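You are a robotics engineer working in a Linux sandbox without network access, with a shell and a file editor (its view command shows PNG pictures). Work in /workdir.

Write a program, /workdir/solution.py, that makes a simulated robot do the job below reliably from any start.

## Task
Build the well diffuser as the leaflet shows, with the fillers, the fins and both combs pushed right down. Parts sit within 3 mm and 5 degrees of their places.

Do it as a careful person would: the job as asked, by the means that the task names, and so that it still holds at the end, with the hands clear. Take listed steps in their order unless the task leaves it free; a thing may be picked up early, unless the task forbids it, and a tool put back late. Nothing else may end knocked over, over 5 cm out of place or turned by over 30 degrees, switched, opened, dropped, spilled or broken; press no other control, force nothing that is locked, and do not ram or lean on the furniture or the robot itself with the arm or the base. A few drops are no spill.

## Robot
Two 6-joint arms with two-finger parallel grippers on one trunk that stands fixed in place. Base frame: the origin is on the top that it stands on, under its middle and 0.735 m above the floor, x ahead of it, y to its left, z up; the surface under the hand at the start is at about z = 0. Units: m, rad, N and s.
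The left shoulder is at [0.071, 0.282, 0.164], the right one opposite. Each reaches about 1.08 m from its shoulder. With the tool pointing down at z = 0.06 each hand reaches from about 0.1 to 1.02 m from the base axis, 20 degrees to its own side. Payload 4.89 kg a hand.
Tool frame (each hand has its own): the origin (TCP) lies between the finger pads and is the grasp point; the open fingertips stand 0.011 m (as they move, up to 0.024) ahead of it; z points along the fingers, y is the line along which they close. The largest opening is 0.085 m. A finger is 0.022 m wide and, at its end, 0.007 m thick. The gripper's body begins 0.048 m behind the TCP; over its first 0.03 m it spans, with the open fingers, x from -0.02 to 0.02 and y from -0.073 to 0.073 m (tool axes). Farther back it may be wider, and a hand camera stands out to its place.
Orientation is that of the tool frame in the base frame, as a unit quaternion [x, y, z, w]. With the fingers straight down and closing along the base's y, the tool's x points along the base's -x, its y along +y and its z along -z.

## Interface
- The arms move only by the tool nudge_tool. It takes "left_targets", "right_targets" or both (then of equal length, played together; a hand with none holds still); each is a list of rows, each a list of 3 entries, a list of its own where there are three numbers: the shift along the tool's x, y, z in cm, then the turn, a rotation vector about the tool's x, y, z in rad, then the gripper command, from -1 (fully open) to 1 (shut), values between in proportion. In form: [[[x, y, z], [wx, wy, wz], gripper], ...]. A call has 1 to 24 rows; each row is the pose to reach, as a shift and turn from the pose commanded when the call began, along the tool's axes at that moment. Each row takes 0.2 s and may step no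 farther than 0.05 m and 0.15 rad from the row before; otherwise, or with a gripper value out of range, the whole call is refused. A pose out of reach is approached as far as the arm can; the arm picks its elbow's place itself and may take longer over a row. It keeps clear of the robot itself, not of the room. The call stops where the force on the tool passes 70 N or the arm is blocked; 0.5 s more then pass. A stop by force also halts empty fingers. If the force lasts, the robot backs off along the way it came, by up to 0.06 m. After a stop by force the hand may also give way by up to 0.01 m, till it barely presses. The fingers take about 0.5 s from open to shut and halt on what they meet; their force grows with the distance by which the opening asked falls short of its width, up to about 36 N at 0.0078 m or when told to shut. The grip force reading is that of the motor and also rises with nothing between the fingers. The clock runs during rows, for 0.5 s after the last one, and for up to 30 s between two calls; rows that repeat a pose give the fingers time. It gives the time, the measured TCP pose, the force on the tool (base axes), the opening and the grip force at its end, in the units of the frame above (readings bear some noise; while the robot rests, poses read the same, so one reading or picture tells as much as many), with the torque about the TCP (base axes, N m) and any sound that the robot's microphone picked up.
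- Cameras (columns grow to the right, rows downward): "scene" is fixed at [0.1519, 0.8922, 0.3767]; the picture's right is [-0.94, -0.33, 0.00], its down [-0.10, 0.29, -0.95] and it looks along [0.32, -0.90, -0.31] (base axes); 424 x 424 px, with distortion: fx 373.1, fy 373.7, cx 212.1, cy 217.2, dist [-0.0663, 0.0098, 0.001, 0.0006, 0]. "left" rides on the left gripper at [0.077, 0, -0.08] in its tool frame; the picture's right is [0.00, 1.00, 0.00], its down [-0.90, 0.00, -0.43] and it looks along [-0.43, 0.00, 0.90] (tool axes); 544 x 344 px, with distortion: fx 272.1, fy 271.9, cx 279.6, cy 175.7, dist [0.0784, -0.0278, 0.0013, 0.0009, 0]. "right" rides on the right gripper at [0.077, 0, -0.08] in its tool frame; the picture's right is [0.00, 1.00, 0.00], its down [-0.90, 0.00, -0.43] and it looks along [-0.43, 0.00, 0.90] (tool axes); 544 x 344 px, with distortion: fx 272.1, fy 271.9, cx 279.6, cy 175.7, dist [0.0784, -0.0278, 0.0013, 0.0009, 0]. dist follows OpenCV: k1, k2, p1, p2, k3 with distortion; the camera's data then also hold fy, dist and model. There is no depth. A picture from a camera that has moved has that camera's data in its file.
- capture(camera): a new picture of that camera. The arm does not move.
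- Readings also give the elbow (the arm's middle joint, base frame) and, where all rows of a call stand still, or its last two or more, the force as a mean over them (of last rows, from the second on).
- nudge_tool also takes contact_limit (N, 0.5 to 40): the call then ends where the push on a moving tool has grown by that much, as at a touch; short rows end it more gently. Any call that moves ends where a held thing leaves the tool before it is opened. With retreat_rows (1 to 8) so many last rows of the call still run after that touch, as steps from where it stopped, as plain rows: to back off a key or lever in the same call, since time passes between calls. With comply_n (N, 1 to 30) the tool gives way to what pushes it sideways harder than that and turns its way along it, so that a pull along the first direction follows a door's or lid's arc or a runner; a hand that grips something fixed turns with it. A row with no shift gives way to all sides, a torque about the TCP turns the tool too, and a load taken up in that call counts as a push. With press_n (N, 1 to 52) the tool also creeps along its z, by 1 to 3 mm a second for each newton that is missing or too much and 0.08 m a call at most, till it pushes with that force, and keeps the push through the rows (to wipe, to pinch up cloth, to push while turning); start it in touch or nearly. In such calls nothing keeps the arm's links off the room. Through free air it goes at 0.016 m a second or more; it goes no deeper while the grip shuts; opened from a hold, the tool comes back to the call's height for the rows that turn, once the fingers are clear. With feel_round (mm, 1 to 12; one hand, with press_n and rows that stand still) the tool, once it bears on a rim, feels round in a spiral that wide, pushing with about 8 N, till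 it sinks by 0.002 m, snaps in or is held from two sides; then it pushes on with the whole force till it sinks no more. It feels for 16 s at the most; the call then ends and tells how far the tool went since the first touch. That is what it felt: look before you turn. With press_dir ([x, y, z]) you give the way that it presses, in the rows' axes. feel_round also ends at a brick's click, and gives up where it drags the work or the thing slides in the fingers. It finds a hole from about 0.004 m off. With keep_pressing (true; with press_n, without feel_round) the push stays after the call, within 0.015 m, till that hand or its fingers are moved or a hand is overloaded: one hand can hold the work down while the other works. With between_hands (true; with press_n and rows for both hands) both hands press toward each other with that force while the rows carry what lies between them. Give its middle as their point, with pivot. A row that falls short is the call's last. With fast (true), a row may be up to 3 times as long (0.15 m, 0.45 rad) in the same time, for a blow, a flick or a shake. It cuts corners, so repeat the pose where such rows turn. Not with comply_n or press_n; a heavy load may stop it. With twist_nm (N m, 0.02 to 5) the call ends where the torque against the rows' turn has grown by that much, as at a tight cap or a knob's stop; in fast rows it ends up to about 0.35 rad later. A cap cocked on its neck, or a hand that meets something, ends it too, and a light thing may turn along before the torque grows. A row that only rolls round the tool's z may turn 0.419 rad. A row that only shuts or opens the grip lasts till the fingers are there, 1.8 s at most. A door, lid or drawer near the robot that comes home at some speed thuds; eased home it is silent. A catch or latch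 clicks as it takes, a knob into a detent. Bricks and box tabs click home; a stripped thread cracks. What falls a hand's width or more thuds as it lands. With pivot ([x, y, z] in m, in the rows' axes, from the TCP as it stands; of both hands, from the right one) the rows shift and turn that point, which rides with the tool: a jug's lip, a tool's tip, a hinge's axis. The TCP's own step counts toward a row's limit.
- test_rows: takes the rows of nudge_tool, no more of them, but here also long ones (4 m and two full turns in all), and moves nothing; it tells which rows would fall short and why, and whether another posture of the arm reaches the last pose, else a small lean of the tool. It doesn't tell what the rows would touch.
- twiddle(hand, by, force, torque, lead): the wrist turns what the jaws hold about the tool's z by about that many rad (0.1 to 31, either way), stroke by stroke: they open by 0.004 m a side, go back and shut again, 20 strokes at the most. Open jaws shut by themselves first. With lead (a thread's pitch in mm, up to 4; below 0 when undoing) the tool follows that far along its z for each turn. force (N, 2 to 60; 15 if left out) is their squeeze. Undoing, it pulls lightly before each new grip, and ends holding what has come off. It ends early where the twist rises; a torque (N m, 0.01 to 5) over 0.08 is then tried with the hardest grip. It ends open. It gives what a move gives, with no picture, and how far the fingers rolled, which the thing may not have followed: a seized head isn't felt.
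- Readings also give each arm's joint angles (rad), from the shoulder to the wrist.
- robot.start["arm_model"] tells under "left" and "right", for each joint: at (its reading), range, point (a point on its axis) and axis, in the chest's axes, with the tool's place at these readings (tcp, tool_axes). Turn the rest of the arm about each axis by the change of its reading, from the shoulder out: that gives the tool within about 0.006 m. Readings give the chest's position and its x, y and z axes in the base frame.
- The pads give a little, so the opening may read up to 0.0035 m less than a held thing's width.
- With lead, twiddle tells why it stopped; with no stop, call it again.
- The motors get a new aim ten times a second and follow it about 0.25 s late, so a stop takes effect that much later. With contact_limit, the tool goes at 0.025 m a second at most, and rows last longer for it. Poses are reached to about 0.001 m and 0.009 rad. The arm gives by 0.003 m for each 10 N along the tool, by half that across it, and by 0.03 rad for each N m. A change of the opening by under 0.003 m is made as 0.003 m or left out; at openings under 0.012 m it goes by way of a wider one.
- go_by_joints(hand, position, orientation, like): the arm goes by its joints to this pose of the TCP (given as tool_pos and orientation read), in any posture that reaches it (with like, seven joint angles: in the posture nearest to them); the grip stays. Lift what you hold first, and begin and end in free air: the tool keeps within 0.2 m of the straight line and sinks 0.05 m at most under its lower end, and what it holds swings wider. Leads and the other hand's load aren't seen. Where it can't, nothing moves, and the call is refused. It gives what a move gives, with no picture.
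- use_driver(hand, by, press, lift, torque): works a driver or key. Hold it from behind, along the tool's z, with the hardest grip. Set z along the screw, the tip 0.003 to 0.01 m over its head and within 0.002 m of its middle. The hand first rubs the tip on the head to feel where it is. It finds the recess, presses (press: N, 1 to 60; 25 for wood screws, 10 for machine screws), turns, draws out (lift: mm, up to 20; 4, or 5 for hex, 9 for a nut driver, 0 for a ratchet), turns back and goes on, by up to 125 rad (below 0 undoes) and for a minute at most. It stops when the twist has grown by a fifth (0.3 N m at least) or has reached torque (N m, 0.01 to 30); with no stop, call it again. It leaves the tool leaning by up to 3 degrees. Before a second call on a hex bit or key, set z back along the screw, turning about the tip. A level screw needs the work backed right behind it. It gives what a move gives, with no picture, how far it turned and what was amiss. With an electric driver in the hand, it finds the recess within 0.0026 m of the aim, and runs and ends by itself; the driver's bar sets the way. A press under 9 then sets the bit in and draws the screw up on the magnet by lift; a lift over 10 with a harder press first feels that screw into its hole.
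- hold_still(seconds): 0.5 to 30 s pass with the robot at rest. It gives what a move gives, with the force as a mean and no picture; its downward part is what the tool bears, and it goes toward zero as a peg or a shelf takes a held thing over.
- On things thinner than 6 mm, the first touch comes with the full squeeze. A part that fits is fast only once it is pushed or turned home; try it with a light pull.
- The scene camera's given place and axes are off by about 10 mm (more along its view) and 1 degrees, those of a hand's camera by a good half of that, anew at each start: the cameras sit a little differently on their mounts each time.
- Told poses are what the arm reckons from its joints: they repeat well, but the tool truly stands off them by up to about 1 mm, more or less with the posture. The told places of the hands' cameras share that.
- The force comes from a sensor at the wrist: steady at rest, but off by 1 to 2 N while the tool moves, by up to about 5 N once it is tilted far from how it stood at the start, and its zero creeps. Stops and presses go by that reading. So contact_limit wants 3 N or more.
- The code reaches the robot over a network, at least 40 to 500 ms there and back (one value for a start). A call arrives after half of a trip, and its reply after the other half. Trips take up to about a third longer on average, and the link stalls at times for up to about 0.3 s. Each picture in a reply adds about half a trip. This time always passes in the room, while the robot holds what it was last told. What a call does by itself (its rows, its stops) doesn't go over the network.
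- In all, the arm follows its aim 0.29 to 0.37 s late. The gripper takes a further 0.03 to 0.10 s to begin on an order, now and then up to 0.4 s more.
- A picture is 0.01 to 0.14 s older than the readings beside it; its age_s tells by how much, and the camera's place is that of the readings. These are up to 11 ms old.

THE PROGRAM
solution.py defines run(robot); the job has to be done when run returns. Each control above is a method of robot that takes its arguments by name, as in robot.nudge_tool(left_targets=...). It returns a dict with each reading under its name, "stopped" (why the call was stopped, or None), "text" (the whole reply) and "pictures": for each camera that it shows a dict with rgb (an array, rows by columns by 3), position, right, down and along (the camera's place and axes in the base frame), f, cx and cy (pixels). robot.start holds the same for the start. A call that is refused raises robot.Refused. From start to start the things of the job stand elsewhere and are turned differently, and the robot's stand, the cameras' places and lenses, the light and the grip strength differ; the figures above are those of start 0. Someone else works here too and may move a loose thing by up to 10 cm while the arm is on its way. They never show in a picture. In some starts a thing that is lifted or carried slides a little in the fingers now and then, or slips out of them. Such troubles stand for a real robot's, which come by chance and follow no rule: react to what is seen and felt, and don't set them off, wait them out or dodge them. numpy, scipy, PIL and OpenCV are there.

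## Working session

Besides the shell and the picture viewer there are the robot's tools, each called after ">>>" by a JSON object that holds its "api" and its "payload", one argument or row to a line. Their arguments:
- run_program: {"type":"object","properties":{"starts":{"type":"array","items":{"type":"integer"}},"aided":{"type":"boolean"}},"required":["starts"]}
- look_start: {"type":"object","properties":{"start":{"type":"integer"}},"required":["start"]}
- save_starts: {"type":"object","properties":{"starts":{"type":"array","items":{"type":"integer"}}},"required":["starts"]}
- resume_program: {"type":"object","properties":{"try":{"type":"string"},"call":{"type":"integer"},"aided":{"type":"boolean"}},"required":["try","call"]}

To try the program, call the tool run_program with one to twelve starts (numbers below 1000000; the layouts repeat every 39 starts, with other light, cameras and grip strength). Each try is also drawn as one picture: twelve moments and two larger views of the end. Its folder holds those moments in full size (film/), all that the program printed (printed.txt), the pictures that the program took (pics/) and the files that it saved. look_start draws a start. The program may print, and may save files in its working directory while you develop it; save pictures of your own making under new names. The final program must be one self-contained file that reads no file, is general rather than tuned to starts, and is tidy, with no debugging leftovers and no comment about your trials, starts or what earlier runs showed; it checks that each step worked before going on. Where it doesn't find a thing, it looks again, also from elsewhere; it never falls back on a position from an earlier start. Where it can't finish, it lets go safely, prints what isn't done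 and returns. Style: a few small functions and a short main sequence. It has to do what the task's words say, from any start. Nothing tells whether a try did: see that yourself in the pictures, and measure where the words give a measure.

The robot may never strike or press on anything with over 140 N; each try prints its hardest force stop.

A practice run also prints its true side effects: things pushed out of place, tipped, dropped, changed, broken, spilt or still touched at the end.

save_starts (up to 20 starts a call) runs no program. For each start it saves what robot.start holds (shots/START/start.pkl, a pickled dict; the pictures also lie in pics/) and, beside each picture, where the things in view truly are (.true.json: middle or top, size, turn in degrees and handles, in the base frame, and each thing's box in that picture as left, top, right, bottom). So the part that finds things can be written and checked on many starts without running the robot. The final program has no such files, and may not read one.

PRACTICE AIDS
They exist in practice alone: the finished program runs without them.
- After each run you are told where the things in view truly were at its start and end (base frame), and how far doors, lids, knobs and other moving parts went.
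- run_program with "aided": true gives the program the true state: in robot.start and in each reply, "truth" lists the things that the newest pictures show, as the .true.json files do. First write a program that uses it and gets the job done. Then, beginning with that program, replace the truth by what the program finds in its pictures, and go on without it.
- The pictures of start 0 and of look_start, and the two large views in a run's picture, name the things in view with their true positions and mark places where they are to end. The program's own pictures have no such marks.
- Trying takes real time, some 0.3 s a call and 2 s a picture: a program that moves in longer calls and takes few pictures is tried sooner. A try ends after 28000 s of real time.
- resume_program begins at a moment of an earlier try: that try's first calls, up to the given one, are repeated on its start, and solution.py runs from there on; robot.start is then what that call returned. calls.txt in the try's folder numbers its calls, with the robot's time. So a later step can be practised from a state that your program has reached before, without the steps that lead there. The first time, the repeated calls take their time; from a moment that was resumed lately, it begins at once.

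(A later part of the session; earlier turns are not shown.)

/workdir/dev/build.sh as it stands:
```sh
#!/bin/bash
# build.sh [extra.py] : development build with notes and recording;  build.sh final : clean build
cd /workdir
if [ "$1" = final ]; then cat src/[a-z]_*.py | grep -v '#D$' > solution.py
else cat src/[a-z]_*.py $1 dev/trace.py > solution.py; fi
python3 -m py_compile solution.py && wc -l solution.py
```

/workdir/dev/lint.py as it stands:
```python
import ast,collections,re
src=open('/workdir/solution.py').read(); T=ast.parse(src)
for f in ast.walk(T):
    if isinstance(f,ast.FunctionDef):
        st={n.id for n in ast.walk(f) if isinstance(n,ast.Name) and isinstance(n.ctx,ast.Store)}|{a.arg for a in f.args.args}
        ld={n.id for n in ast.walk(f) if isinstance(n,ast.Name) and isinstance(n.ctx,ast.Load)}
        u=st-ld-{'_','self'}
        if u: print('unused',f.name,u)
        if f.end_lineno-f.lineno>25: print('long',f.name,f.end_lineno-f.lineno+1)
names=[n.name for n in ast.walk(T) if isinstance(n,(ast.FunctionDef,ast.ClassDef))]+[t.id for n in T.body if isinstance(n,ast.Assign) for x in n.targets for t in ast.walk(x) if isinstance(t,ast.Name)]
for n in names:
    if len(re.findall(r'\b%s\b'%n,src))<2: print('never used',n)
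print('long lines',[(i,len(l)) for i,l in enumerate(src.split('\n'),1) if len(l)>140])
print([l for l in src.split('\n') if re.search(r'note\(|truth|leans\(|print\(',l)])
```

>>> {"api": "run_program", "payload": {
  "starts": [180,181,182,183,184,185,186,187,188,189,190,191]
}}

```text
start 180: the program ran to its end; ended at 1104 s after 726 calls; force stops 0; side effects: none; picture: runs/077_start180/film.png
truly, at the start (base frame, m): grooved backboard middle [0.307, 0.043, 0.016], turned 97.0 degrees; low well filler middle [0.226, -0.142, 0.012], turned -94.0 degrees; low well filler middle [0.099, -0.107, 0.012], turned -130.0 degrees; middling well filler middle [0.098, -0.249, 0.018], turned -102.0 degrees; middling well filler middle [0.41, -0.166, 0.018], turned -78.0 degrees; high well filler middle [0.403, -0.253, 0.024], turned -98.0 degrees; plywood fin middle [0.279, 0.429, 0.045], turned -3.0 degrees; plywood fin middle [0.278, 0.401, 0.045], turned -3.0 degrees; plywood fin middle [0.276, 0.373, 0.045], turned -3.0 degrees; plywood fin middle [0.275, 0.345, 0.045], turned -3.0 degrees; plywood fin middle [0.274, 0.317, 0.045], turned -3.0 degrees; plywood fin middle [0.272, 0.289, 0.045], turned -3.0 degrees; plywood fin middle [0.271, 0.261, 0.045], turned -3.0 degrees; walnut comb middle [0.307, -0.357, 0.04], turned -1.0 degrees; walnut comb middle [0.307, -0.393, 0.04], turned -1.0 degrees; leaflet middle [0.591, 0.051, 0.133], turned -88.0 degrees
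truly, at the end (base frame, m): grooved backboard middle [0.303, 0.044, 0.016], turned 96.0 degrees; low well filler middle [0.315, -0.058, 0.03], turned -84.0 degrees; low well filler middle [0.292, 0.145, 0.03], turned 96.0 degrees; middling well filler middle [0.299, 0.078, 0.036], turned -84.0 degrees; middling well filler middle [0.306, 0.01, 0.036], turned -84.0 degrees; high well filler middle [0.303, 0.043, 0.042], turned -84.0 degrees; plywood fin middle [0.29, 0.162, 0.045], turned 6.0 degrees; plywood fin middle [0.294, 0.128, 0.045], turned -174.0 degrees; plywood fin middle [0.297, 0.094, 0.045], turned 6.0 degrees; plywood fin middle [0.301, 0.061, 0.045], turned -174.0 degrees; plywood fin middle [0.305, 0.027, 0.045], turned -174.0 degrees; plywood fin middle [0.309, -0.007, 0.045], turned -174.0 degrees; plywood fin middle [0.312, -0.041, 0.045], turned 6.0 degrees; plywood fin middle [0.316, -0.075, 0.045], turned 6.0 degrees; walnut comb middle [0.356, 0.05, 0.05], turned -84.0 degrees; walnut comb middle [0.249, 0.038, 0.05], turned -84.0 degrees

start 181: the program ran to its end; ended at 890 s after 648 calls; force stops 0; side effects: none; picture: runs/077_start181/film.png
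truly, at the start (base frame, m): grooved backboard middle [0.236, 0.053, 0.016], turned 23.0 degrees; low well filler middle [0.213, -0.126, 0.012], turned -89.0 degrees; low well filler middle [0.295, -0.217, 0.012], turned -90.0 degrees; middling well filler middle [0.235, -0.271, 0.018], turned -101.0 degrees; middling well filler middle [0.349, -0.12, 0.018], turned -72.0 degrees; high well filler middle [0.439, -0.237, 0.024], turned -105.0 degrees; plywood fin middle [0.429, 0.424, 0.045], turned -4.0 degrees; plywood fin middle [0.427, 0.396, 0.045], turned -4.0 degrees; plywood fin middle [0.425, 0.368, 0.045], turned -4.0 degrees; plywood fin middle [0.423, 0.34, 0.045], turned -4.0 degrees; plywood fin middle [0.421, 0.312, 0.045], turned -4.0 degrees; plywood fin middle [0.419, 0.284, 0.045], turned -4.0 degrees; plywood fin middle [0.416, 0.256, 0.045], turned -4.0 degrees; plywood fin middle [0.414, 0.228, 0.045], turned -4.0 degrees; walnut comb middle [0.327, -0.344, 0.04], turned 3.0 degrees; walnut comb middle [0.329, -0.38, 0.04], turned 3.0 degrees
truly, at the end (base frame, m): grooved backboard middle [0.234, 0.057, 0.016], turned 22.0 degrees; low well filler middle [0.14, 0.018, 0.03], turned 23.0 degrees; low well filler middle [0.329, 0.096, 0.03], turned 22.0 degrees; middling well filler middle [0.266, 0.07, 0.036], turned 22.0 degrees; middling well filler middle [0.203, 0.044, 0.036], turned 22.0 degrees; high well filler middle [0.234, 0.057, 0.042], turned 22.0 degrees; plywood fin middle [0.344, 0.103, 0.045], turned -67.0 degrees; plywood fin middle [0.313, 0.09, 0.045], turned -67.0 degrees; plywood fin middle [0.281, 0.077, 0.045], turned -67.0 degrees; plywood fin middle [0.25, 0.064, 0.045], turned -67.0 degrees; plywood fin middle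 [0.219, 0.051, 0.045], turned -67.0 degrees; plywood fin middle [0.187, 0.038, 0.045], turned -67.0 degrees; plywood fin middle [0.156, 0.025, 0.045], turned -67.0 degrees; plywood fin middle [0.124, 0.011, 0.045], turned -67.0 degrees; walnut comb middle [0.255, 0.007, 0.05], turned -157.0 degrees; walnut comb middle [0.214, 0.107, 0.05], turned -157.0 degrees

start 182: the program ran to its end; ended at 1153 s after 710 calls; force stops 0; side effects: none; picture: runs/077_start182/film.png
truly, at the start (base frame, m): grooved backboard middle [0.226, -0.005, 0.016], turned 4.0 degrees; low well filler middle [0.225, -0.127, 0.012], turned -99.0 degrees; middling well filler middle [0.348, -0.157, 0.018], turned 6.0 degrees; high well filler middle [0.261, -0.206, 0.024], turned -113.0 degrees; plywood fin middle [0.288, 0.45, 0.045], turned 14.0 degrees; plywood fin middle [0.294, 0.423, 0.045], turned 14.0 degrees; plywood fin middle [0.301, 0.396, 0.045], turned 14.0 degrees; plywood fin middle [0.308, 0.369, 0.045], turned 14.0 degrees; plywood fin middle [0.315, 0.341, 0.045], turned 14.0 degrees; plywood fin middle [0.322, 0.314, 0.045], turned 14.0 degrees; plywood fin middle [0.328, 0.287, 0.045], turned 14.0 degrees; plywood fin middle [0.335, 0.26, 0.045], turned 14.0 degrees; walnut comb middle [0.328, -0.346, 0.04], turned -7.0 degrees; walnut comb middle [0.324, -0.382, 0.04], turned -7.0 degrees; leaflet middle [0.517, 0.004, 0.133], turned -97.0 degrees; slotted fin holder middle [0.311, 0.355, 0.013], turned -76.0 degrees
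truly, at the end (base frame, m): grooved backboard middle [0.226, -0.003, 0.016], turned 4.0 degrees; low well filler middle [0.124, -0.01, 0.03], turned 4.0 degrees; low well filler middle [0.328, 0.004, 0.03], turned 4.0 degrees; middling well filler middle [0.26, -0.001, 0.036], turned 4.0 degrees; middling well filler middle [0.192, -0.005, 0.036], turned 4.0 degrees; high well filler middle [0.226, -0.003, 0.042], turned 4.0 degrees; plywood fin middle [0.345, 0.006, 0.045], turned -86.0 degrees; plywood fin middle [0.311, 0.004, 0.045], turned 94.0 degrees; plywood fin middle [0.277, 0.001, 0.045], turned 94.0 degrees; plywood fin middle [0.243, -0.001, 0.045], turned -86.0 degrees; plywood fin middle [0.209, -0.003, 0.045], turned -86.0 degrees; plywood fin middle [0.175, -0.006, 0.045], turned -86.0 degrees; plywood fin middle [0.141, -0.008, 0.045], turned -86.0 degrees; plywood fin middle [0.107, -0.011, 0.045], turned -86.0 degrees; walnut comb middle [0.23, -0.056, 0.05], turned -176.0 degrees; walnut comb middle [0.222, 0.051, 0.05], turned -176.0 degrees

start 183: the program ran to its end; ended at 1061 s after 756 calls; force stops 0; side effects: none; picture: runs/077_start183/film.png
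truly, at the start (base frame, m): grooved backboard middle [0.214, 0.072, 0.016], turned -13.0 degrees; low well filler middle [0.265, -0.082, 0.012], turned -91.0 degrees; low well filler middle [0.133, -0.095, 0.012], turned -121.0 degrees; middling well filler middle [0.11, -0.213, 0.018], turned -97.0 degrees; middling well filler middle [0.376, -0.139, 0.018], turned 104.0 degrees; high well filler middle [0.297, -0.213, 0.024], turned -99.0 degrees; plywood fin middle [0.314, 0.492, 0.045], turned -10.0 degrees; plywood fin middle [0.309, 0.464, 0.045], turned -10.0 degrees; plywood fin middle [0.304, 0.437, 0.045], turned -10.0 degrees; plywood fin middle [0.299, 0.409, 0.045], turned -10.0 degrees; plywood fin middle [0.294, 0.382, 0.045], turned -10.0 degrees; plywood fin middle [0.289, 0.354, 0.045], turned -10.0 degrees; plywood fin middle [0.284, 0.326, 0.045], turned -10.0 degrees; plywood fin middle [0.279, 0.299, 0.045], turned -10.0 degrees; walnut comb middle [0.311, -0.325, 0.04], turned -29.0 degrees; walnut comb middle [0.293, -0.357, 0.04], turned -29.0 degrees
truly, at the end (base frame, m): grooved backboard middle [0.215, 0.073, 0.016], turned -13.0 degrees; low well filler middle [0.314, 0.05, 0.03], turned -13.0 degrees; low well filler middle [0.115, 0.095, 0.03], turned -13.0 degrees; middling well filler middle [0.182, 0.08, 0.036], turned -13.0 degrees; middling well filler middle [0.248, 0.065, 0.036], turned 167.0 degrees; high well filler middle [0.215, 0.073, 0.042], turned -13.0 degrees; plywood fin middle [0.098, 0.099, 0.045], turned -103.0 degrees; plywood fin middle [0.132, 0.092, 0.045], turned -103.0 degrees; plywood fin middle [0.165, 0.084, 0.045], turned -103.0 degrees; plywood fin middle [0.198, 0.076, 0.045], turned -103.0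 degrees; plywood fin middle [0.231, 0.069, 0.045], turned -103.0 degrees; plywood fin middle [0.264, 0.061, 0.045], turned -103.0 degrees; plywood fin middle [0.297, 0.054, 0.045], turned -103.0 degrees; plywood fin middle [0.33, 0.046, 0.045], turned -103.0 degrees; walnut comb middle [0.226, 0.125, 0.05], turned -13.0 degrees; walnut comb middle [0.202, 0.02, 0.05], turned -13.0 degrees

start 184: the program ran to its end; ended at 933 s after 694 calls; force stops 0; side effects: none; picture: runs/077_start184/film.png
truly, at the start (base frame, m): grooved backboard middle [0.268, 0.141, 0.016], turned 8.0 degrees; low well filler middle [0.343, -0.028, 0.012], turned -62.0 degrees; low well filler middle [0.162, -0.066, 0.012], turned -75.0 degrees; middling well filler middle [0.158, -0.173, 0.018], turned -94.0 degrees; middling well filler middle [0.444, -0.11, 0.018], turned -98.0 degrees; high well filler middle [0.409, -0.242, 0.024], turned -82.0 degrees; plywood fin middle [0.473, 0.515, 0.045], turned -9.0 degrees; plywood fin middle [0.469, 0.487, 0.045], turned -9.0 degrees; plywood fin middle [0.464, 0.46, 0.045], turned -9.0 degrees; plywood fin middle [0.459, 0.432, 0.045], turned -9.0 degrees; plywood fin middle [0.455, 0.404, 0.045], turned -9.0 degrees; plywood fin middle [0.45, 0.377, 0.045], turned -9.0 degrees; plywood fin middle [0.446, 0.349, 0.045], turned -9.0 degrees; plywood fin middle [0.441, 0.322, 0.045], turned -9.0 degrees; walnut comb middle [0.302, -0.32, 0.04], turned -9.0 degrees; walnut comb middle [0.297, -0.356, 0.04], turned -9.0 degrees
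truly, at the end (base frame, m): grooved backboard middle [0.268, 0.145, 0.016], turned 8.0 degrees; low well filler middle [0.167, 0.131, 0.03], turned -172.0 degrees; low well filler middle [0.369, 0.158, 0.03], turned 8.0 degrees; middling well filler middle [0.302, 0.149, 0.036], turned 8.0 degrees; middling well filler middle [0.234, 0.14, 0.036], turned -172.0 degrees; high well filler middle [0.268, 0.145, 0.042], turned 8.0 degrees; plywood fin middle [0.386, 0.161, 0.045], turned -82.0 degrees; plywood fin middle [0.352, 0.157, 0.045], turned -82.0 degrees; plywood fin middle [0.319, 0.152, 0.045], turned -82.0 degrees; plywood fin middle [0.285, 0.147, 0.045], turned -82.0 degrees; plywood fin middle [0.251, 0.143, 0.045], turned -82.0 degrees; plywood fin middle [0.218, 0.138, 0.045], turned -82.0 degrees; plywood fin middle [0.184, 0.134, 0.045], turned -82.0 degrees; plywood fin middle [0.15, 0.129, 0.045], turned -82.0 degrees; walnut comb middle [0.276, 0.091, 0.05], turned 8.0 degrees; walnut comb middle [0.261, 0.199, 0.05], turned -172.0 degrees

start 185: the program ran to its end; ended at 1163 s after 837 calls; force stops 0; side effects: none; picture: runs/077_start185/film.png
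truly, at the start (base frame, m): grooved backboard middle [0.222, 0.041, 0.016], turned 138.0 degrees; low well filler middle [0.218, -0.139, 0.012], turned -91.0 degrees; low well filler middle [0.241, -0.233, 0.012], turned -120.0 degrees; middling well filler middle [0.118, -0.258, 0.018], turned -127.0 degrees; middling well filler middle [0.385, -0.162, 0.018], turned -105.0 degrees; high well filler middle [0.364, -0.235, 0.024], turned -88.0 degrees; plywood fin middle [0.412, 0.415, 0.045], turned -29.0 degrees; plywood fin middle [0.398, 0.391, 0.045], turned -29.0 degrees; plywood fin middle [0.384, 0.366, 0.045], turned -29.0 degrees; plywood fin middle [0.371, 0.342, 0.045], turned -29.0 degrees; plywood fin middle [0.357, 0.317, 0.045], turned -29.0 degrees; plywood fin middle [0.343, 0.293, 0.045], turned -29.0 degrees; plywood fin middle [0.33, 0.268, 0.045], turned -29.0 degrees; plywood fin middle [0.316, 0.244, 0.045], turned -29.0 degrees; walnut comb middle [0.336, -0.349, 0.04], turned -17.0 degrees; walnut comb middle [0.325, -0.384, 0.04], turned -17.0 degrees
truly, at the end (base frame, m): grooved backboard middle [0.224, 0.043, 0.016], turned 137.0 degrees; low well filler middle [0.299, -0.027, 0.03], turned -43.0 degrees; low well filler middle [0.149, 0.111, 0.03], turned -43.0 degrees; middling well filler middle [0.199, 0.065, 0.036], turned 138.0 degrees; middling well filler middle [0.248, 0.02, 0.036], turned -43.0 degrees; high well filler middle [0.224, 0.042, 0.042], turned -42.0 degrees; plywood fin middle [0.136, 0.123, 0.045], turned -132.0 degrees; plywood fin middle [0.161, 0.1, 0.045], turned -133.0 degrees; plywood fin middle [0.186, 0.077, 0.045], turned -132.0 degrees; plywood fin middle [0.211, 0.054, 0.045], turned -132.0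 degrees; plywood fin middle [0.236, 0.031, 0.045], turned -132.0 degrees; plywood fin middle [0.261, 0.008, 0.045], turned -132.0 degrees; plywood fin middle [0.286, -0.015, 0.045], turned -132.0 degrees; plywood fin middle [0.312, -0.038, 0.045], turned -132.0 degrees; walnut comb middle [0.26, 0.082, 0.05], turned 138.0 degrees; walnut comb middle [0.187, 0.002, 0.05], turned -43.0 degrees

start 186: the program ran to its end; ended at 1265 s after 746 calls; force stops 0; side effects: none; picture: runs/077_start186/film.png
truly, at the start (base frame, m): grooved backboard middle [0.213, 0.116, 0.016], turned -90.0 degrees; low well filler middle [0.411, 0.013, 0.012], turned -90.0 degrees; low well filler middle [0.188, -0.07, 0.012], turned -109.0 degrees; middling well filler middle [0.273, -0.232, 0.018], turned -86.0 degrees; middling well filler middle [0.458, -0.067, 0.018], turned -82.0 degrees; high well filler middle [0.424, -0.218, 0.024], turned -128.0 degrees; plywood fin middle [0.418, 0.421, 0.045], turned -8.0 degrees; plywood fin middle [0.414, 0.393, 0.045], turned -8.0 degrees; plywood fin middle [0.41, 0.365, 0.045], turned -8.0 degrees; plywood fin middle [0.406, 0.338, 0.045], turned -8.0 degrees; plywood fin middle [0.402, 0.31, 0.045], turned -8.0 degrees; plywood fin middle [0.398, 0.282, 0.045], turned -8.0 degrees; plywood fin middle [0.394, 0.254, 0.045], turned -8.0 degrees; plywood fin middle [0.39, 0.227, 0.045], turned -8.0 degrees; walnut comb middle [0.424, -0.329, 0.04], turned 19.0 degrees; walnut comb middle [0.436, -0.363, 0.04], turned 19.0 degrees
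truly, at the end (base frame, m): grooved backboard middle [0.208, 0.117, 0.016], turned -90.0 degrees; low well filler middle [0.209, 0.218, 0.03], turned -90.0 degrees; low well filler middle [0.207, 0.015, 0.03], turned -90.0 degrees; middling well filler middle [0.208, 0.151, 0.036], turned -90.0 degrees; middling well filler middle [0.208, 0.082, 0.036], turned -90.0 degrees; high well filler middle [0.208, 0.116, 0.042], turned -90.0 degrees; plywood fin middle [0.208, 0.235, 0.045], turned 180.0 degrees; plywood fin middle [0.208, 0.201, 0.045], turned 0.0 degrees; plywood fin middle [0.208, 0.167, 0.045], turned 0.0 degrees; plywood fin middle [0.208, 0.133, 0.045], turned 0.0 degrees; plywood fin middle [0.208, 0.099, 0.045], turned 0.0 degrees; plywood fin middle [0.208, 0.065, 0.045], turned 0.0 degrees; plywood fin middle [0.207, 0.031, 0.045], turned 0.0 degrees; plywood fin middle [0.207, -0.003, 0.045], turned 0.0 degrees; walnut comb middle [0.262, 0.116, 0.05], turned 90.0 degrees; walnut comb middle [0.154, 0.117, 0.05], turned 90.0 degrees

start 187: the program ran to its end; ended at 943 s after 683 calls; force stops 0; side effects: none; picture: runs/077_start187/film.png
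truly, at the start (base frame, m): grooved backboard middle [0.314, 0.114, 0.016], turned -152.0 degrees; low well filler middle [0.217, -0.08, 0.012], turned -76.0 degrees; low well filler middle [0.344, -0.14, 0.012], turned -89.0 degrees; middling well filler middle [0.214, -0.231, 0.018], turned -84.0 degrees; middling well filler middle [0.441, -0.064, 0.018], turned -81.0 degrees; high well filler middle [0.521, -0.198, 0.024], turned -96.0 degrees; plywood fin middle [0.342, 0.512, 0.045], turned -4.0 degrees; plywood fin middle [0.34, 0.484, 0.045], turned -4.0 degrees; plywood fin middle [0.339, 0.456, 0.045], turned -4.0 degrees; plywood fin middle [0.337, 0.428, 0.045], turned -4.0 degrees; plywood fin middle [0.335, 0.4, 0.045], turned -4.0 degrees; plywood fin middle [0.333, 0.372, 0.045], turned -4.0 degrees; plywood fin middle [0.331, 0.344, 0.045], turned -4.0 degrees; plywood fin middle [0.329, 0.316, 0.045], turned -4.0 degrees; walnut comb middle [0.294, -0.304, 0.04], turned -2.0 degrees; walnut comb middle [0.293, -0.34, 0.04], turned -2.0 degrees
truly, at the end (base frame, m): grooved backboard middle [0.312, 0.118, 0.016], turned -153.0 degrees; low well filler middle [0.221, 0.072, 0.03], turned 27.0 degrees; low well filler middle [0.403, 0.163, 0.03], turned 27.0 degrees; middling well filler middle [0.342, 0.133, 0.036], turned 26.0 degrees; middling well filler middle [0.282, 0.103, 0.036], turned 26.0 degrees; high well filler middle [0.312, 0.118, 0.042], turned 26.0 degrees; plywood fin middle [0.419, 0.172, 0.045], turned -64.0 degrees; plywood fin middle [0.388, 0.157, 0.045], turned -64.0 degrees; plywood fin middle [0.358, 0.141, 0.045], turned -64.0 degrees; plywood fin middle [0.327, 0.126, 0.045], turned -64.0 degrees; plywood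 fin middle [0.297, 0.111, 0.045], turned -64.0 degrees; plywood fin middle [0.267, 0.095, 0.045], turned -64.0 degrees; plywood fin middle [0.236, 0.08, 0.045], turned -64.0 degrees; plywood fin middle [0.206, 0.065, 0.045], turned -63.0 degrees; walnut comb middle [0.336, 0.07, 0.05], turned 27.0 degrees; walnut comb middle [0.288, 0.167, 0.05], turned -153.0 degrees

start 188: the program ran to its end; ended at 1016 s after 759 calls; force stops 0; side effects: none; picture: runs/077_start188/film.png
truly, at the start (base frame, m): grooved backboard middle [0.371, 0.025, 0.016], turned 28.0 degrees; low well filler middle [0.291, -0.147, 0.012], turned -94.0 degrees; low well filler middle [0.233, -0.202, 0.012], turned -97.0 degrees; middling well filler middle [0.371, -0.259, 0.018], turned -95.0 degrees; middling well filler middle [0.479, -0.158, 0.018], turned -99.0 degrees; high well filler middle [0.508, -0.241, 0.024], turned -76.0 degrees; plywood fin middle [0.258, 0.449, 0.045], turned 28.0 degrees; plywood fin middle [0.271, 0.424, 0.045], turned 28.0 degrees; plywood fin middle [0.284, 0.4, 0.045], turned 28.0 degrees; plywood fin middle [0.298, 0.375, 0.045], turned 28.0 degrees; plywood fin middle [0.311, 0.35, 0.045], turned 28.0 degrees; plywood fin middle [0.324, 0.325, 0.045], turned 28.0 degrees; plywood fin middle [0.337, 0.301, 0.045], turned 28.0 degrees; plywood fin middle [0.35, 0.276, 0.045], turned 28.0 degrees; walnut comb middle [0.417, -0.359, 0.04], turned 3.0 degrees; walnut comb middle [0.418, -0.395, 0.04], turned 3.0 degrees
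truly, at the end (base frame, m): grooved backboard middle [0.372, 0.025, 0.016], turned 27.0 degrees; low well filler middle [0.281, -0.023, 0.03], turned 27.0 degrees; low well filler middle [0.462, 0.071, 0.03], turned -153.0 degrees; middling well filler middle [0.402, 0.04, 0.036], turned 27.0 degrees; middling well filler middle [0.342, 0.009, 0.036], turned 28.0 degrees; high well filler middle [0.371, 0.024, 0.042], turned 27.0 degrees; plywood fin middle [0.477, 0.08, 0.045], turned 117.0 degrees; plywood fin middle [0.447, 0.064, 0.045], turned 117.0 degrees; plywood fin middle [0.417, 0.048, 0.045], turned 117.0 degrees; plywood fin middle [0.386, 0.033, 0.045], turned -63.0 degrees; plywood fin middle [0.356, 0.017, 0.045], turned -63.0 degrees; plywood fin middle [0.326, 0.001, 0.045], turned -63.0 degrees; plywood fin middle [0.296, -0.015, 0.045], turned -63.0 degrees; plywood fin middle [0.266, -0.03, 0.045], turned -63.0 degrees; walnut comb middle [0.396, -0.023, 0.05], turned 27.0 degrees; walnut comb middle [0.347, 0.072, 0.05], turned 28.0 degrees

start 189: the program ran to its end; ended at 1126 s after 759 calls; force stops 0; side effects: none; picture: runs/077_start189/film.png
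truly, at the start (base frame, m): grooved backboard middle [0.351, 0.073, 0.016], turned 176.0 degrees; low well filler middle [0.237, -0.134, 0.012], turned -104.0 degrees; low well filler middle [0.196, -0.21, 0.012], turned -95.0 degrees; middling well filler middle [0.263, -0.274, 0.018], turned -95.0 degrees; middling well filler middle [0.408, -0.075, 0.018], turned -105.0 degrees; high well filler middle [0.488, -0.189, 0.024], turned 119.0 degrees; plywood fin middle [0.363, 0.4, 0.045], turned -20.0 degrees; plywood fin middle [0.353, 0.374, 0.045], turned -20.0 degrees; plywood fin middle [0.344, 0.348, 0.045], turned -20.0 degrees; plywood fin middle [0.335, 0.321, 0.045], turned -20.0 degrees; plywood fin middle [0.325, 0.295, 0.045], turned -20.0 degrees; plywood fin middle [0.316, 0.268, 0.045], turned -20.0 degrees; plywood fin middle [0.306, 0.242, 0.045], turned -20.0 degrees; plywood fin middle [0.297, 0.216, 0.045], turned -20.0 degrees; walnut comb middle [0.397, -0.379, 0.04], turned 19.0 degrees; walnut comb middle [0.409, -0.413, 0.04], turned 19.0 degrees
truly, at the end (base frame, m): grooved backboard middle [0.352, 0.074, 0.016], turned 176.0 degrees; low well filler middle [0.453, 0.066, 0.03], turned -4.0 degrees; low well filler middle [0.25, 0.082, 0.03], turned -4.0 degrees; middling well filler middle [0.318, 0.076, 0.036], turned -4.0 degrees; middling well filler middle [0.386, 0.071, 0.036], turned -4.0 degrees; high well filler middle [0.352, 0.074, 0.042], turned 176.0 degrees; plywood fin middle [0.234, 0.083, 0.045], turned -94.0 degrees; plywood fin middle [0.267, 0.081, 0.045], turned -94.0 degrees; plywood fin middle [0.301, 0.078, 0.045], turned -94.0 degrees; plywood fin middle [0.335, 0.075, 0.045], turned -94.0 degrees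; plywood fin middle [0.369, 0.073, 0.045], turned -94.0 degrees; plywood fin middle [0.403, 0.07, 0.045], turned -94.0 degrees; plywood fin middle [0.437, 0.068, 0.045], turned -94.0 degrees; plywood fin middle [0.471, 0.065, 0.045], turned -94.0 degrees; walnut comb middle [0.356, 0.128, 0.05], turned -4.0 degrees; walnut comb middle [0.348, 0.02, 0.05], turned -4.0 degrees

start 190: the program ran to its end; ended at 1262 s after 806 calls; force stops 0; side effects: none; picture: runs/077_start190/film.png
truly, at the start (base frame, m): grooved backboard middle [0.309, 0.103, 0.016], turned 0.0 degrees; low well filler middle [0.225, -0.036, 0.012], turned 124.0 degrees; low well filler middle [0.216, -0.116, 0.012], turned -102.0 degrees; middling well filler middle [0.312, -0.224, 0.018], turned -92.0 degrees; middling well filler middle [0.377, -0.117, 0.018], turned -75.0 degrees; high well filler middle [0.44, -0.219, 0.024], turned -107.0 degrees; plywood fin middle [0.371, 0.46, 0.045], turned -25.0 degrees; plywood fin middle [0.359, 0.434, 0.045], turned -25.0 degrees; plywood fin middle [0.347, 0.409, 0.045], turned -25.0 degrees; plywood fin middle [0.335, 0.384, 0.045], turned -25.0 degrees; plywood fin middle [0.323, 0.358, 0.045], turned -25.0 degrees; plywood fin middle [0.311, 0.333, 0.045], turned -25.0 degrees; plywood fin middle [0.3, 0.308, 0.045], turned -25.0 degrees; plywood fin middle [0.288, 0.282, 0.045], turned -25.0 degrees; walnut comb middle [0.294, -0.306, 0.04], turned -15.0 degrees; walnut comb middle [0.285, -0.34, 0.04], turned -15.0 degrees
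truly, at the end (base frame, m): grooved backboard middle [0.31, 0.105, 0.016], turned 0.0 degrees; low well filler middle [0.208, 0.103, 0.03], turned 0.0 degrees; low well filler middle [0.412, 0.105, 0.03], turned 0.0 degrees; middling well filler middle [0.344, 0.105, 0.036], turned 0.0 degrees; middling well filler middle [0.276, 0.104, 0.036], turned 0.0 degrees; high well filler middle [0.31, 0.104, 0.042], turned 0.0 degrees; plywood fin middle [0.429, 0.106, 0.045], turned -89.0 degrees; plywood fin middle [0.395, 0.105, 0.045], turned -90.0 degrees; plywood fin middle [0.361, 0.105, 0.045], turned -90.0 degrees; plywood fin middle [0.327, 0.105, 0.045], turned -90.0 degrees; plywood fin middle [0.293, 0.104, 0.045], turned -90.0 degrees; plywood fin middle [0.259, 0.104, 0.045], turned -89.0 degrees; plywood fin middle [0.225, 0.104, 0.045], turned -89.0 degrees; plywood fin middle [0.191, 0.103, 0.045], turned -89.0 degrees; walnut comb middle [0.31, 0.051, 0.05], turned -179.0 degrees; walnut comb middle [0.31, 0.159, 0.05], turned 1.0 degrees

start 191: the program ran to its end; ended at 962 s after 722 calls; force stops 0; side effects: none; picture: runs/077_start191/film.png
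truly, at the start (base frame, m): grooved backboard middle [0.206, 0.041, 0.016], turned -94.0 degrees; low well filler middle [0.201, -0.145, 0.012], turned -89.0 degrees; low well filler middle [0.158, -0.201, 0.012], turned -96.0 degrees; middling well filler middle [0.19, -0.276, 0.018], turned -92.0 degrees; middling well filler middle [0.421, -0.152, 0.018], turned -114.0 degrees; high well filler middle [0.315, -0.286, 0.024], turned -80.0 degrees; plywood fin middle [0.299, 0.431, 0.045], turned -29.0 degrees; plywood fin middle [0.286, 0.406, 0.045], turned -29.0 degrees; plywood fin middle [0.272, 0.382, 0.045], turned -29.0 degrees; plywood fin middle [0.258, 0.357, 0.045], turned -29.0 degrees; plywood fin middle [0.244, 0.333, 0.045], turned -29.0 degrees; plywood fin middle [0.231, 0.308, 0.045], turned -29.0 degrees; plywood fin middle [0.217, 0.284, 0.045], turned -29.0 degrees; plywood fin middle [0.203, 0.26, 0.045], turned -29.0 degrees; walnut comb middle [0.367, -0.342, 0.04], turned 1.0 degrees; walnut comb middle [0.367, -0.378, 0.04], turned 1.0 degrees
truly, at the end (base frame, m): grooved backboard middle [0.204, 0.041, 0.016], turned -94.0 degrees; low well filler middle [0.197, -0.06, 0.03], turned -94.0 degrees; low well filler middle [0.212, 0.143, 0.03], turned -94.0 degrees; middling well filler middle [0.207, 0.075, 0.036], turned -94.0 degrees; middling well filler middle [0.202, 0.007, 0.036], turned -94.0 degrees; high well filler middle [0.205, 0.042, 0.042], turned -94.0 degrees; plywood fin middle [0.213, 0.16, 0.045], turned -4.0 degrees; plywood fin middle [0.211, 0.127, 0.045], turned -4.0 degrees; plywood fin middle [0.208, 0.093, 0.045], turned 176.0 degrees; plywood fin middle [0.206, 0.059, 0.045], turned 176.0 degrees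; plywood fin middle [0.203, 0.025, 0.045], turned 176.0 degrees; plywood fin middle [0.201, -0.009, 0.045], turned 176.0 degrees; plywood fin middle [0.199, -0.043, 0.045], turned 176.0 degrees; plywood fin middle [0.196, -0.077, 0.045], turned 176.0 degrees; walnut comb middle [0.259, 0.038, 0.05], turned 86.0 degrees; walnut comb middle [0.151, 0.046, 0.05], turned 86.0 degrees
```

```bash
cd /workdir/dev; python3 g.py 077 | grep -v TEXT | cut -c1-135
```

```text
077_start180 takes 15 ends>=0.67 seat [1.74 1.   1.6  0.76 0.9 ] board>=0.70 inhand  arms rrrlrllllllllrr 
077_start181 takes 15 ends>=0.67 seat [0.92 1.9  1.3  0.81 0.93] board>=0.65 inhand  arms rrrrrllllllllrr 
077_start182 takes 15 ends>=0.58 seat [1.41 1.1  1.2  0.79 0.93] board>=0.73 inhand  arms rrrlrllllllllrr 
077_start183 takes 17 ends>=0.74 seat [1.54 1.1  1.8  0.77 0.94] board>=0.77 inhand  arms rrrrrrlllllllllrl 
     [182] DROPPED high filler [ 0.266 -0.099 0.165]
     [208] stray 1.14 [ 0.279 -0.149 0.024] [ 0. -0. 1.]
     [334] DROPPED fin [0.273 0.358 0.112]
     [361] stray 0.946 [0.287 0.355 0.045] [-0.001 -0.001 1. ]
077_start184 takes 16 ends>=0.73 seat [0.81 1.6  1.2  0.81 0.92] board>=0.66 inhand  arms lrrrrrllllllllrr 
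077_start185 takes 18 ends>=0.49 seat [1.62 1.4  1.4  0.81 0.91] board>=0.78 inhand  arms rrlrrrlllllllllrrr 
     [78] pinch False [ 0. -0.6 -8.6] [-0.2 0.7 1.2]
     [377] DROPPED fin [0.343 0.325 0.118]
     [403] stray 0.768 [0.356 0.319 0.045] [0.001 0.032 0.999]
     [428] stray 0.814 [0.356 0.319 0.045] [-0.001 0.028 1. ]
     [517] ends 0.486
     [749] DROPPED comb [ 0.389 -0.405 0.101]
     [750] move ended stopped in row 1 (right hand): the held thing left the tool; the commanded pose is now the measured one [0. 0. 0.
     [776] stray 0.932 [ 0.329 -0.386 0.04 ] [-0.001 0. 1. ]
077_start186 takes 17 ends>=0.68 seat [1.29 1.8  1.8  0.78 0.86] board>=0.69 inhand  arms rrlrrrlllllllllrr 
     [65] DROPPED low filler [0.22 0.013 0.078]
     [95] stray 1.21 [ 0.195 -0.059 0.012] [0. 0. 1.]
     [371] DROPPED fin [0.387 0.311 0.118]
     [397] stray 0.873 [0.401 0.31 0.045] [ 0.002 -0.004 1. ]
077_start187 takes 15 ends>=0.48 seat [0.95 3.   0.8  0.79 0.88] board>=0.69 inhand  arms rrrrrllllllllrr 
     [565] ends 0.484
077_start188 takes 17 ends>=0.69 seat [1.72 1.2  1.7  0.77 0.91] board>=0.66 inhand  arms rrrrrrlllllllllrr 
     [70] felt False off [-0. 0.3 -1.1] [-0.5 0.5 0.6]
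     [85] pinch False [ -0. 0.2 -14.9] [-0.8 0.6 0.4]
     [437] DROPPED fin [0.344 0.32 0.196]
     [463] stray 0.99 [0.319 0.352 0.028] [-0. 1. 0.01]
077_start189 takes 17 ends>=0.68 seat [1.54 1.6  1.2  0.81 0.92] board>=0.77 inhand  arms rrrrrrlllllllllrr 
     [81] DROPPED low filler [ 0.221 -0.076 0.099]
     [107] stray 1.16 [ 0.213 -0.122 0.012] [-0. -0. 1.]
     [497] DROPPED fin [0.339 0.324 0.195]
     [523] stray 1.11 [0.286 0.354 0.023] [0.287 0.954 0.088]
077_start190 takes 17 ends>=0.73 seat [0.94 1.3  1.4  0.79 0.88] board>=0.68 inhand  arms lrrrrrlllllllllrl 
     [95] felt False off [-0.4 1.2 -1.1] [-0.5 0. 1.4]
     [138] DROPPED middling filler [ 0.316 -0.179 0.144]
     [164] stray 1.14 [ 0.309 -0.27 0.015] [-0. -1. -0.]
     [171] drag [ 0. 90. 0.] [-0. -0. 1.] [ 1.2 -0.2 -2.1] [0.7 0.7 0.6]
     [199] stray 1.18 [ 0.31 -0.182 0.015] [-0. -1. 0.]
     [272] felt False off [-0.1 1. -1.7] [ 0.5 -0.1 0.8]
     [341] DROPPED fin [0.29 0.281 0.196]
     [367] stray 0.874 [0.29 0.312 0.046] [-0. -0. 1.]
077_start191 takes 15 ends>=0.73 seat [1.25 1.1  1.2  0.85 0.9 ] board>=0.67 inhand  arms rrrrrllllllllrr 
```

```bash
cd /workdir; dev/build.sh final; python3 dev/lint.py; cp solution.py dev/final_v2.py; rm -rf dev/src_v2; cp -r src dev/src_v2; grep -n "note(\|truth\|#D\|open(" solution.py | head; df -h . | tail -1
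```

```text
1671 solution.py
long match_edges 30
long gauge 28
long install 36
long lines []
['        print(f"Not finished: {why}. Still to go in: {left or \'nothing\'}")']
/dev/vda        252G   18G   64G  22% /
```

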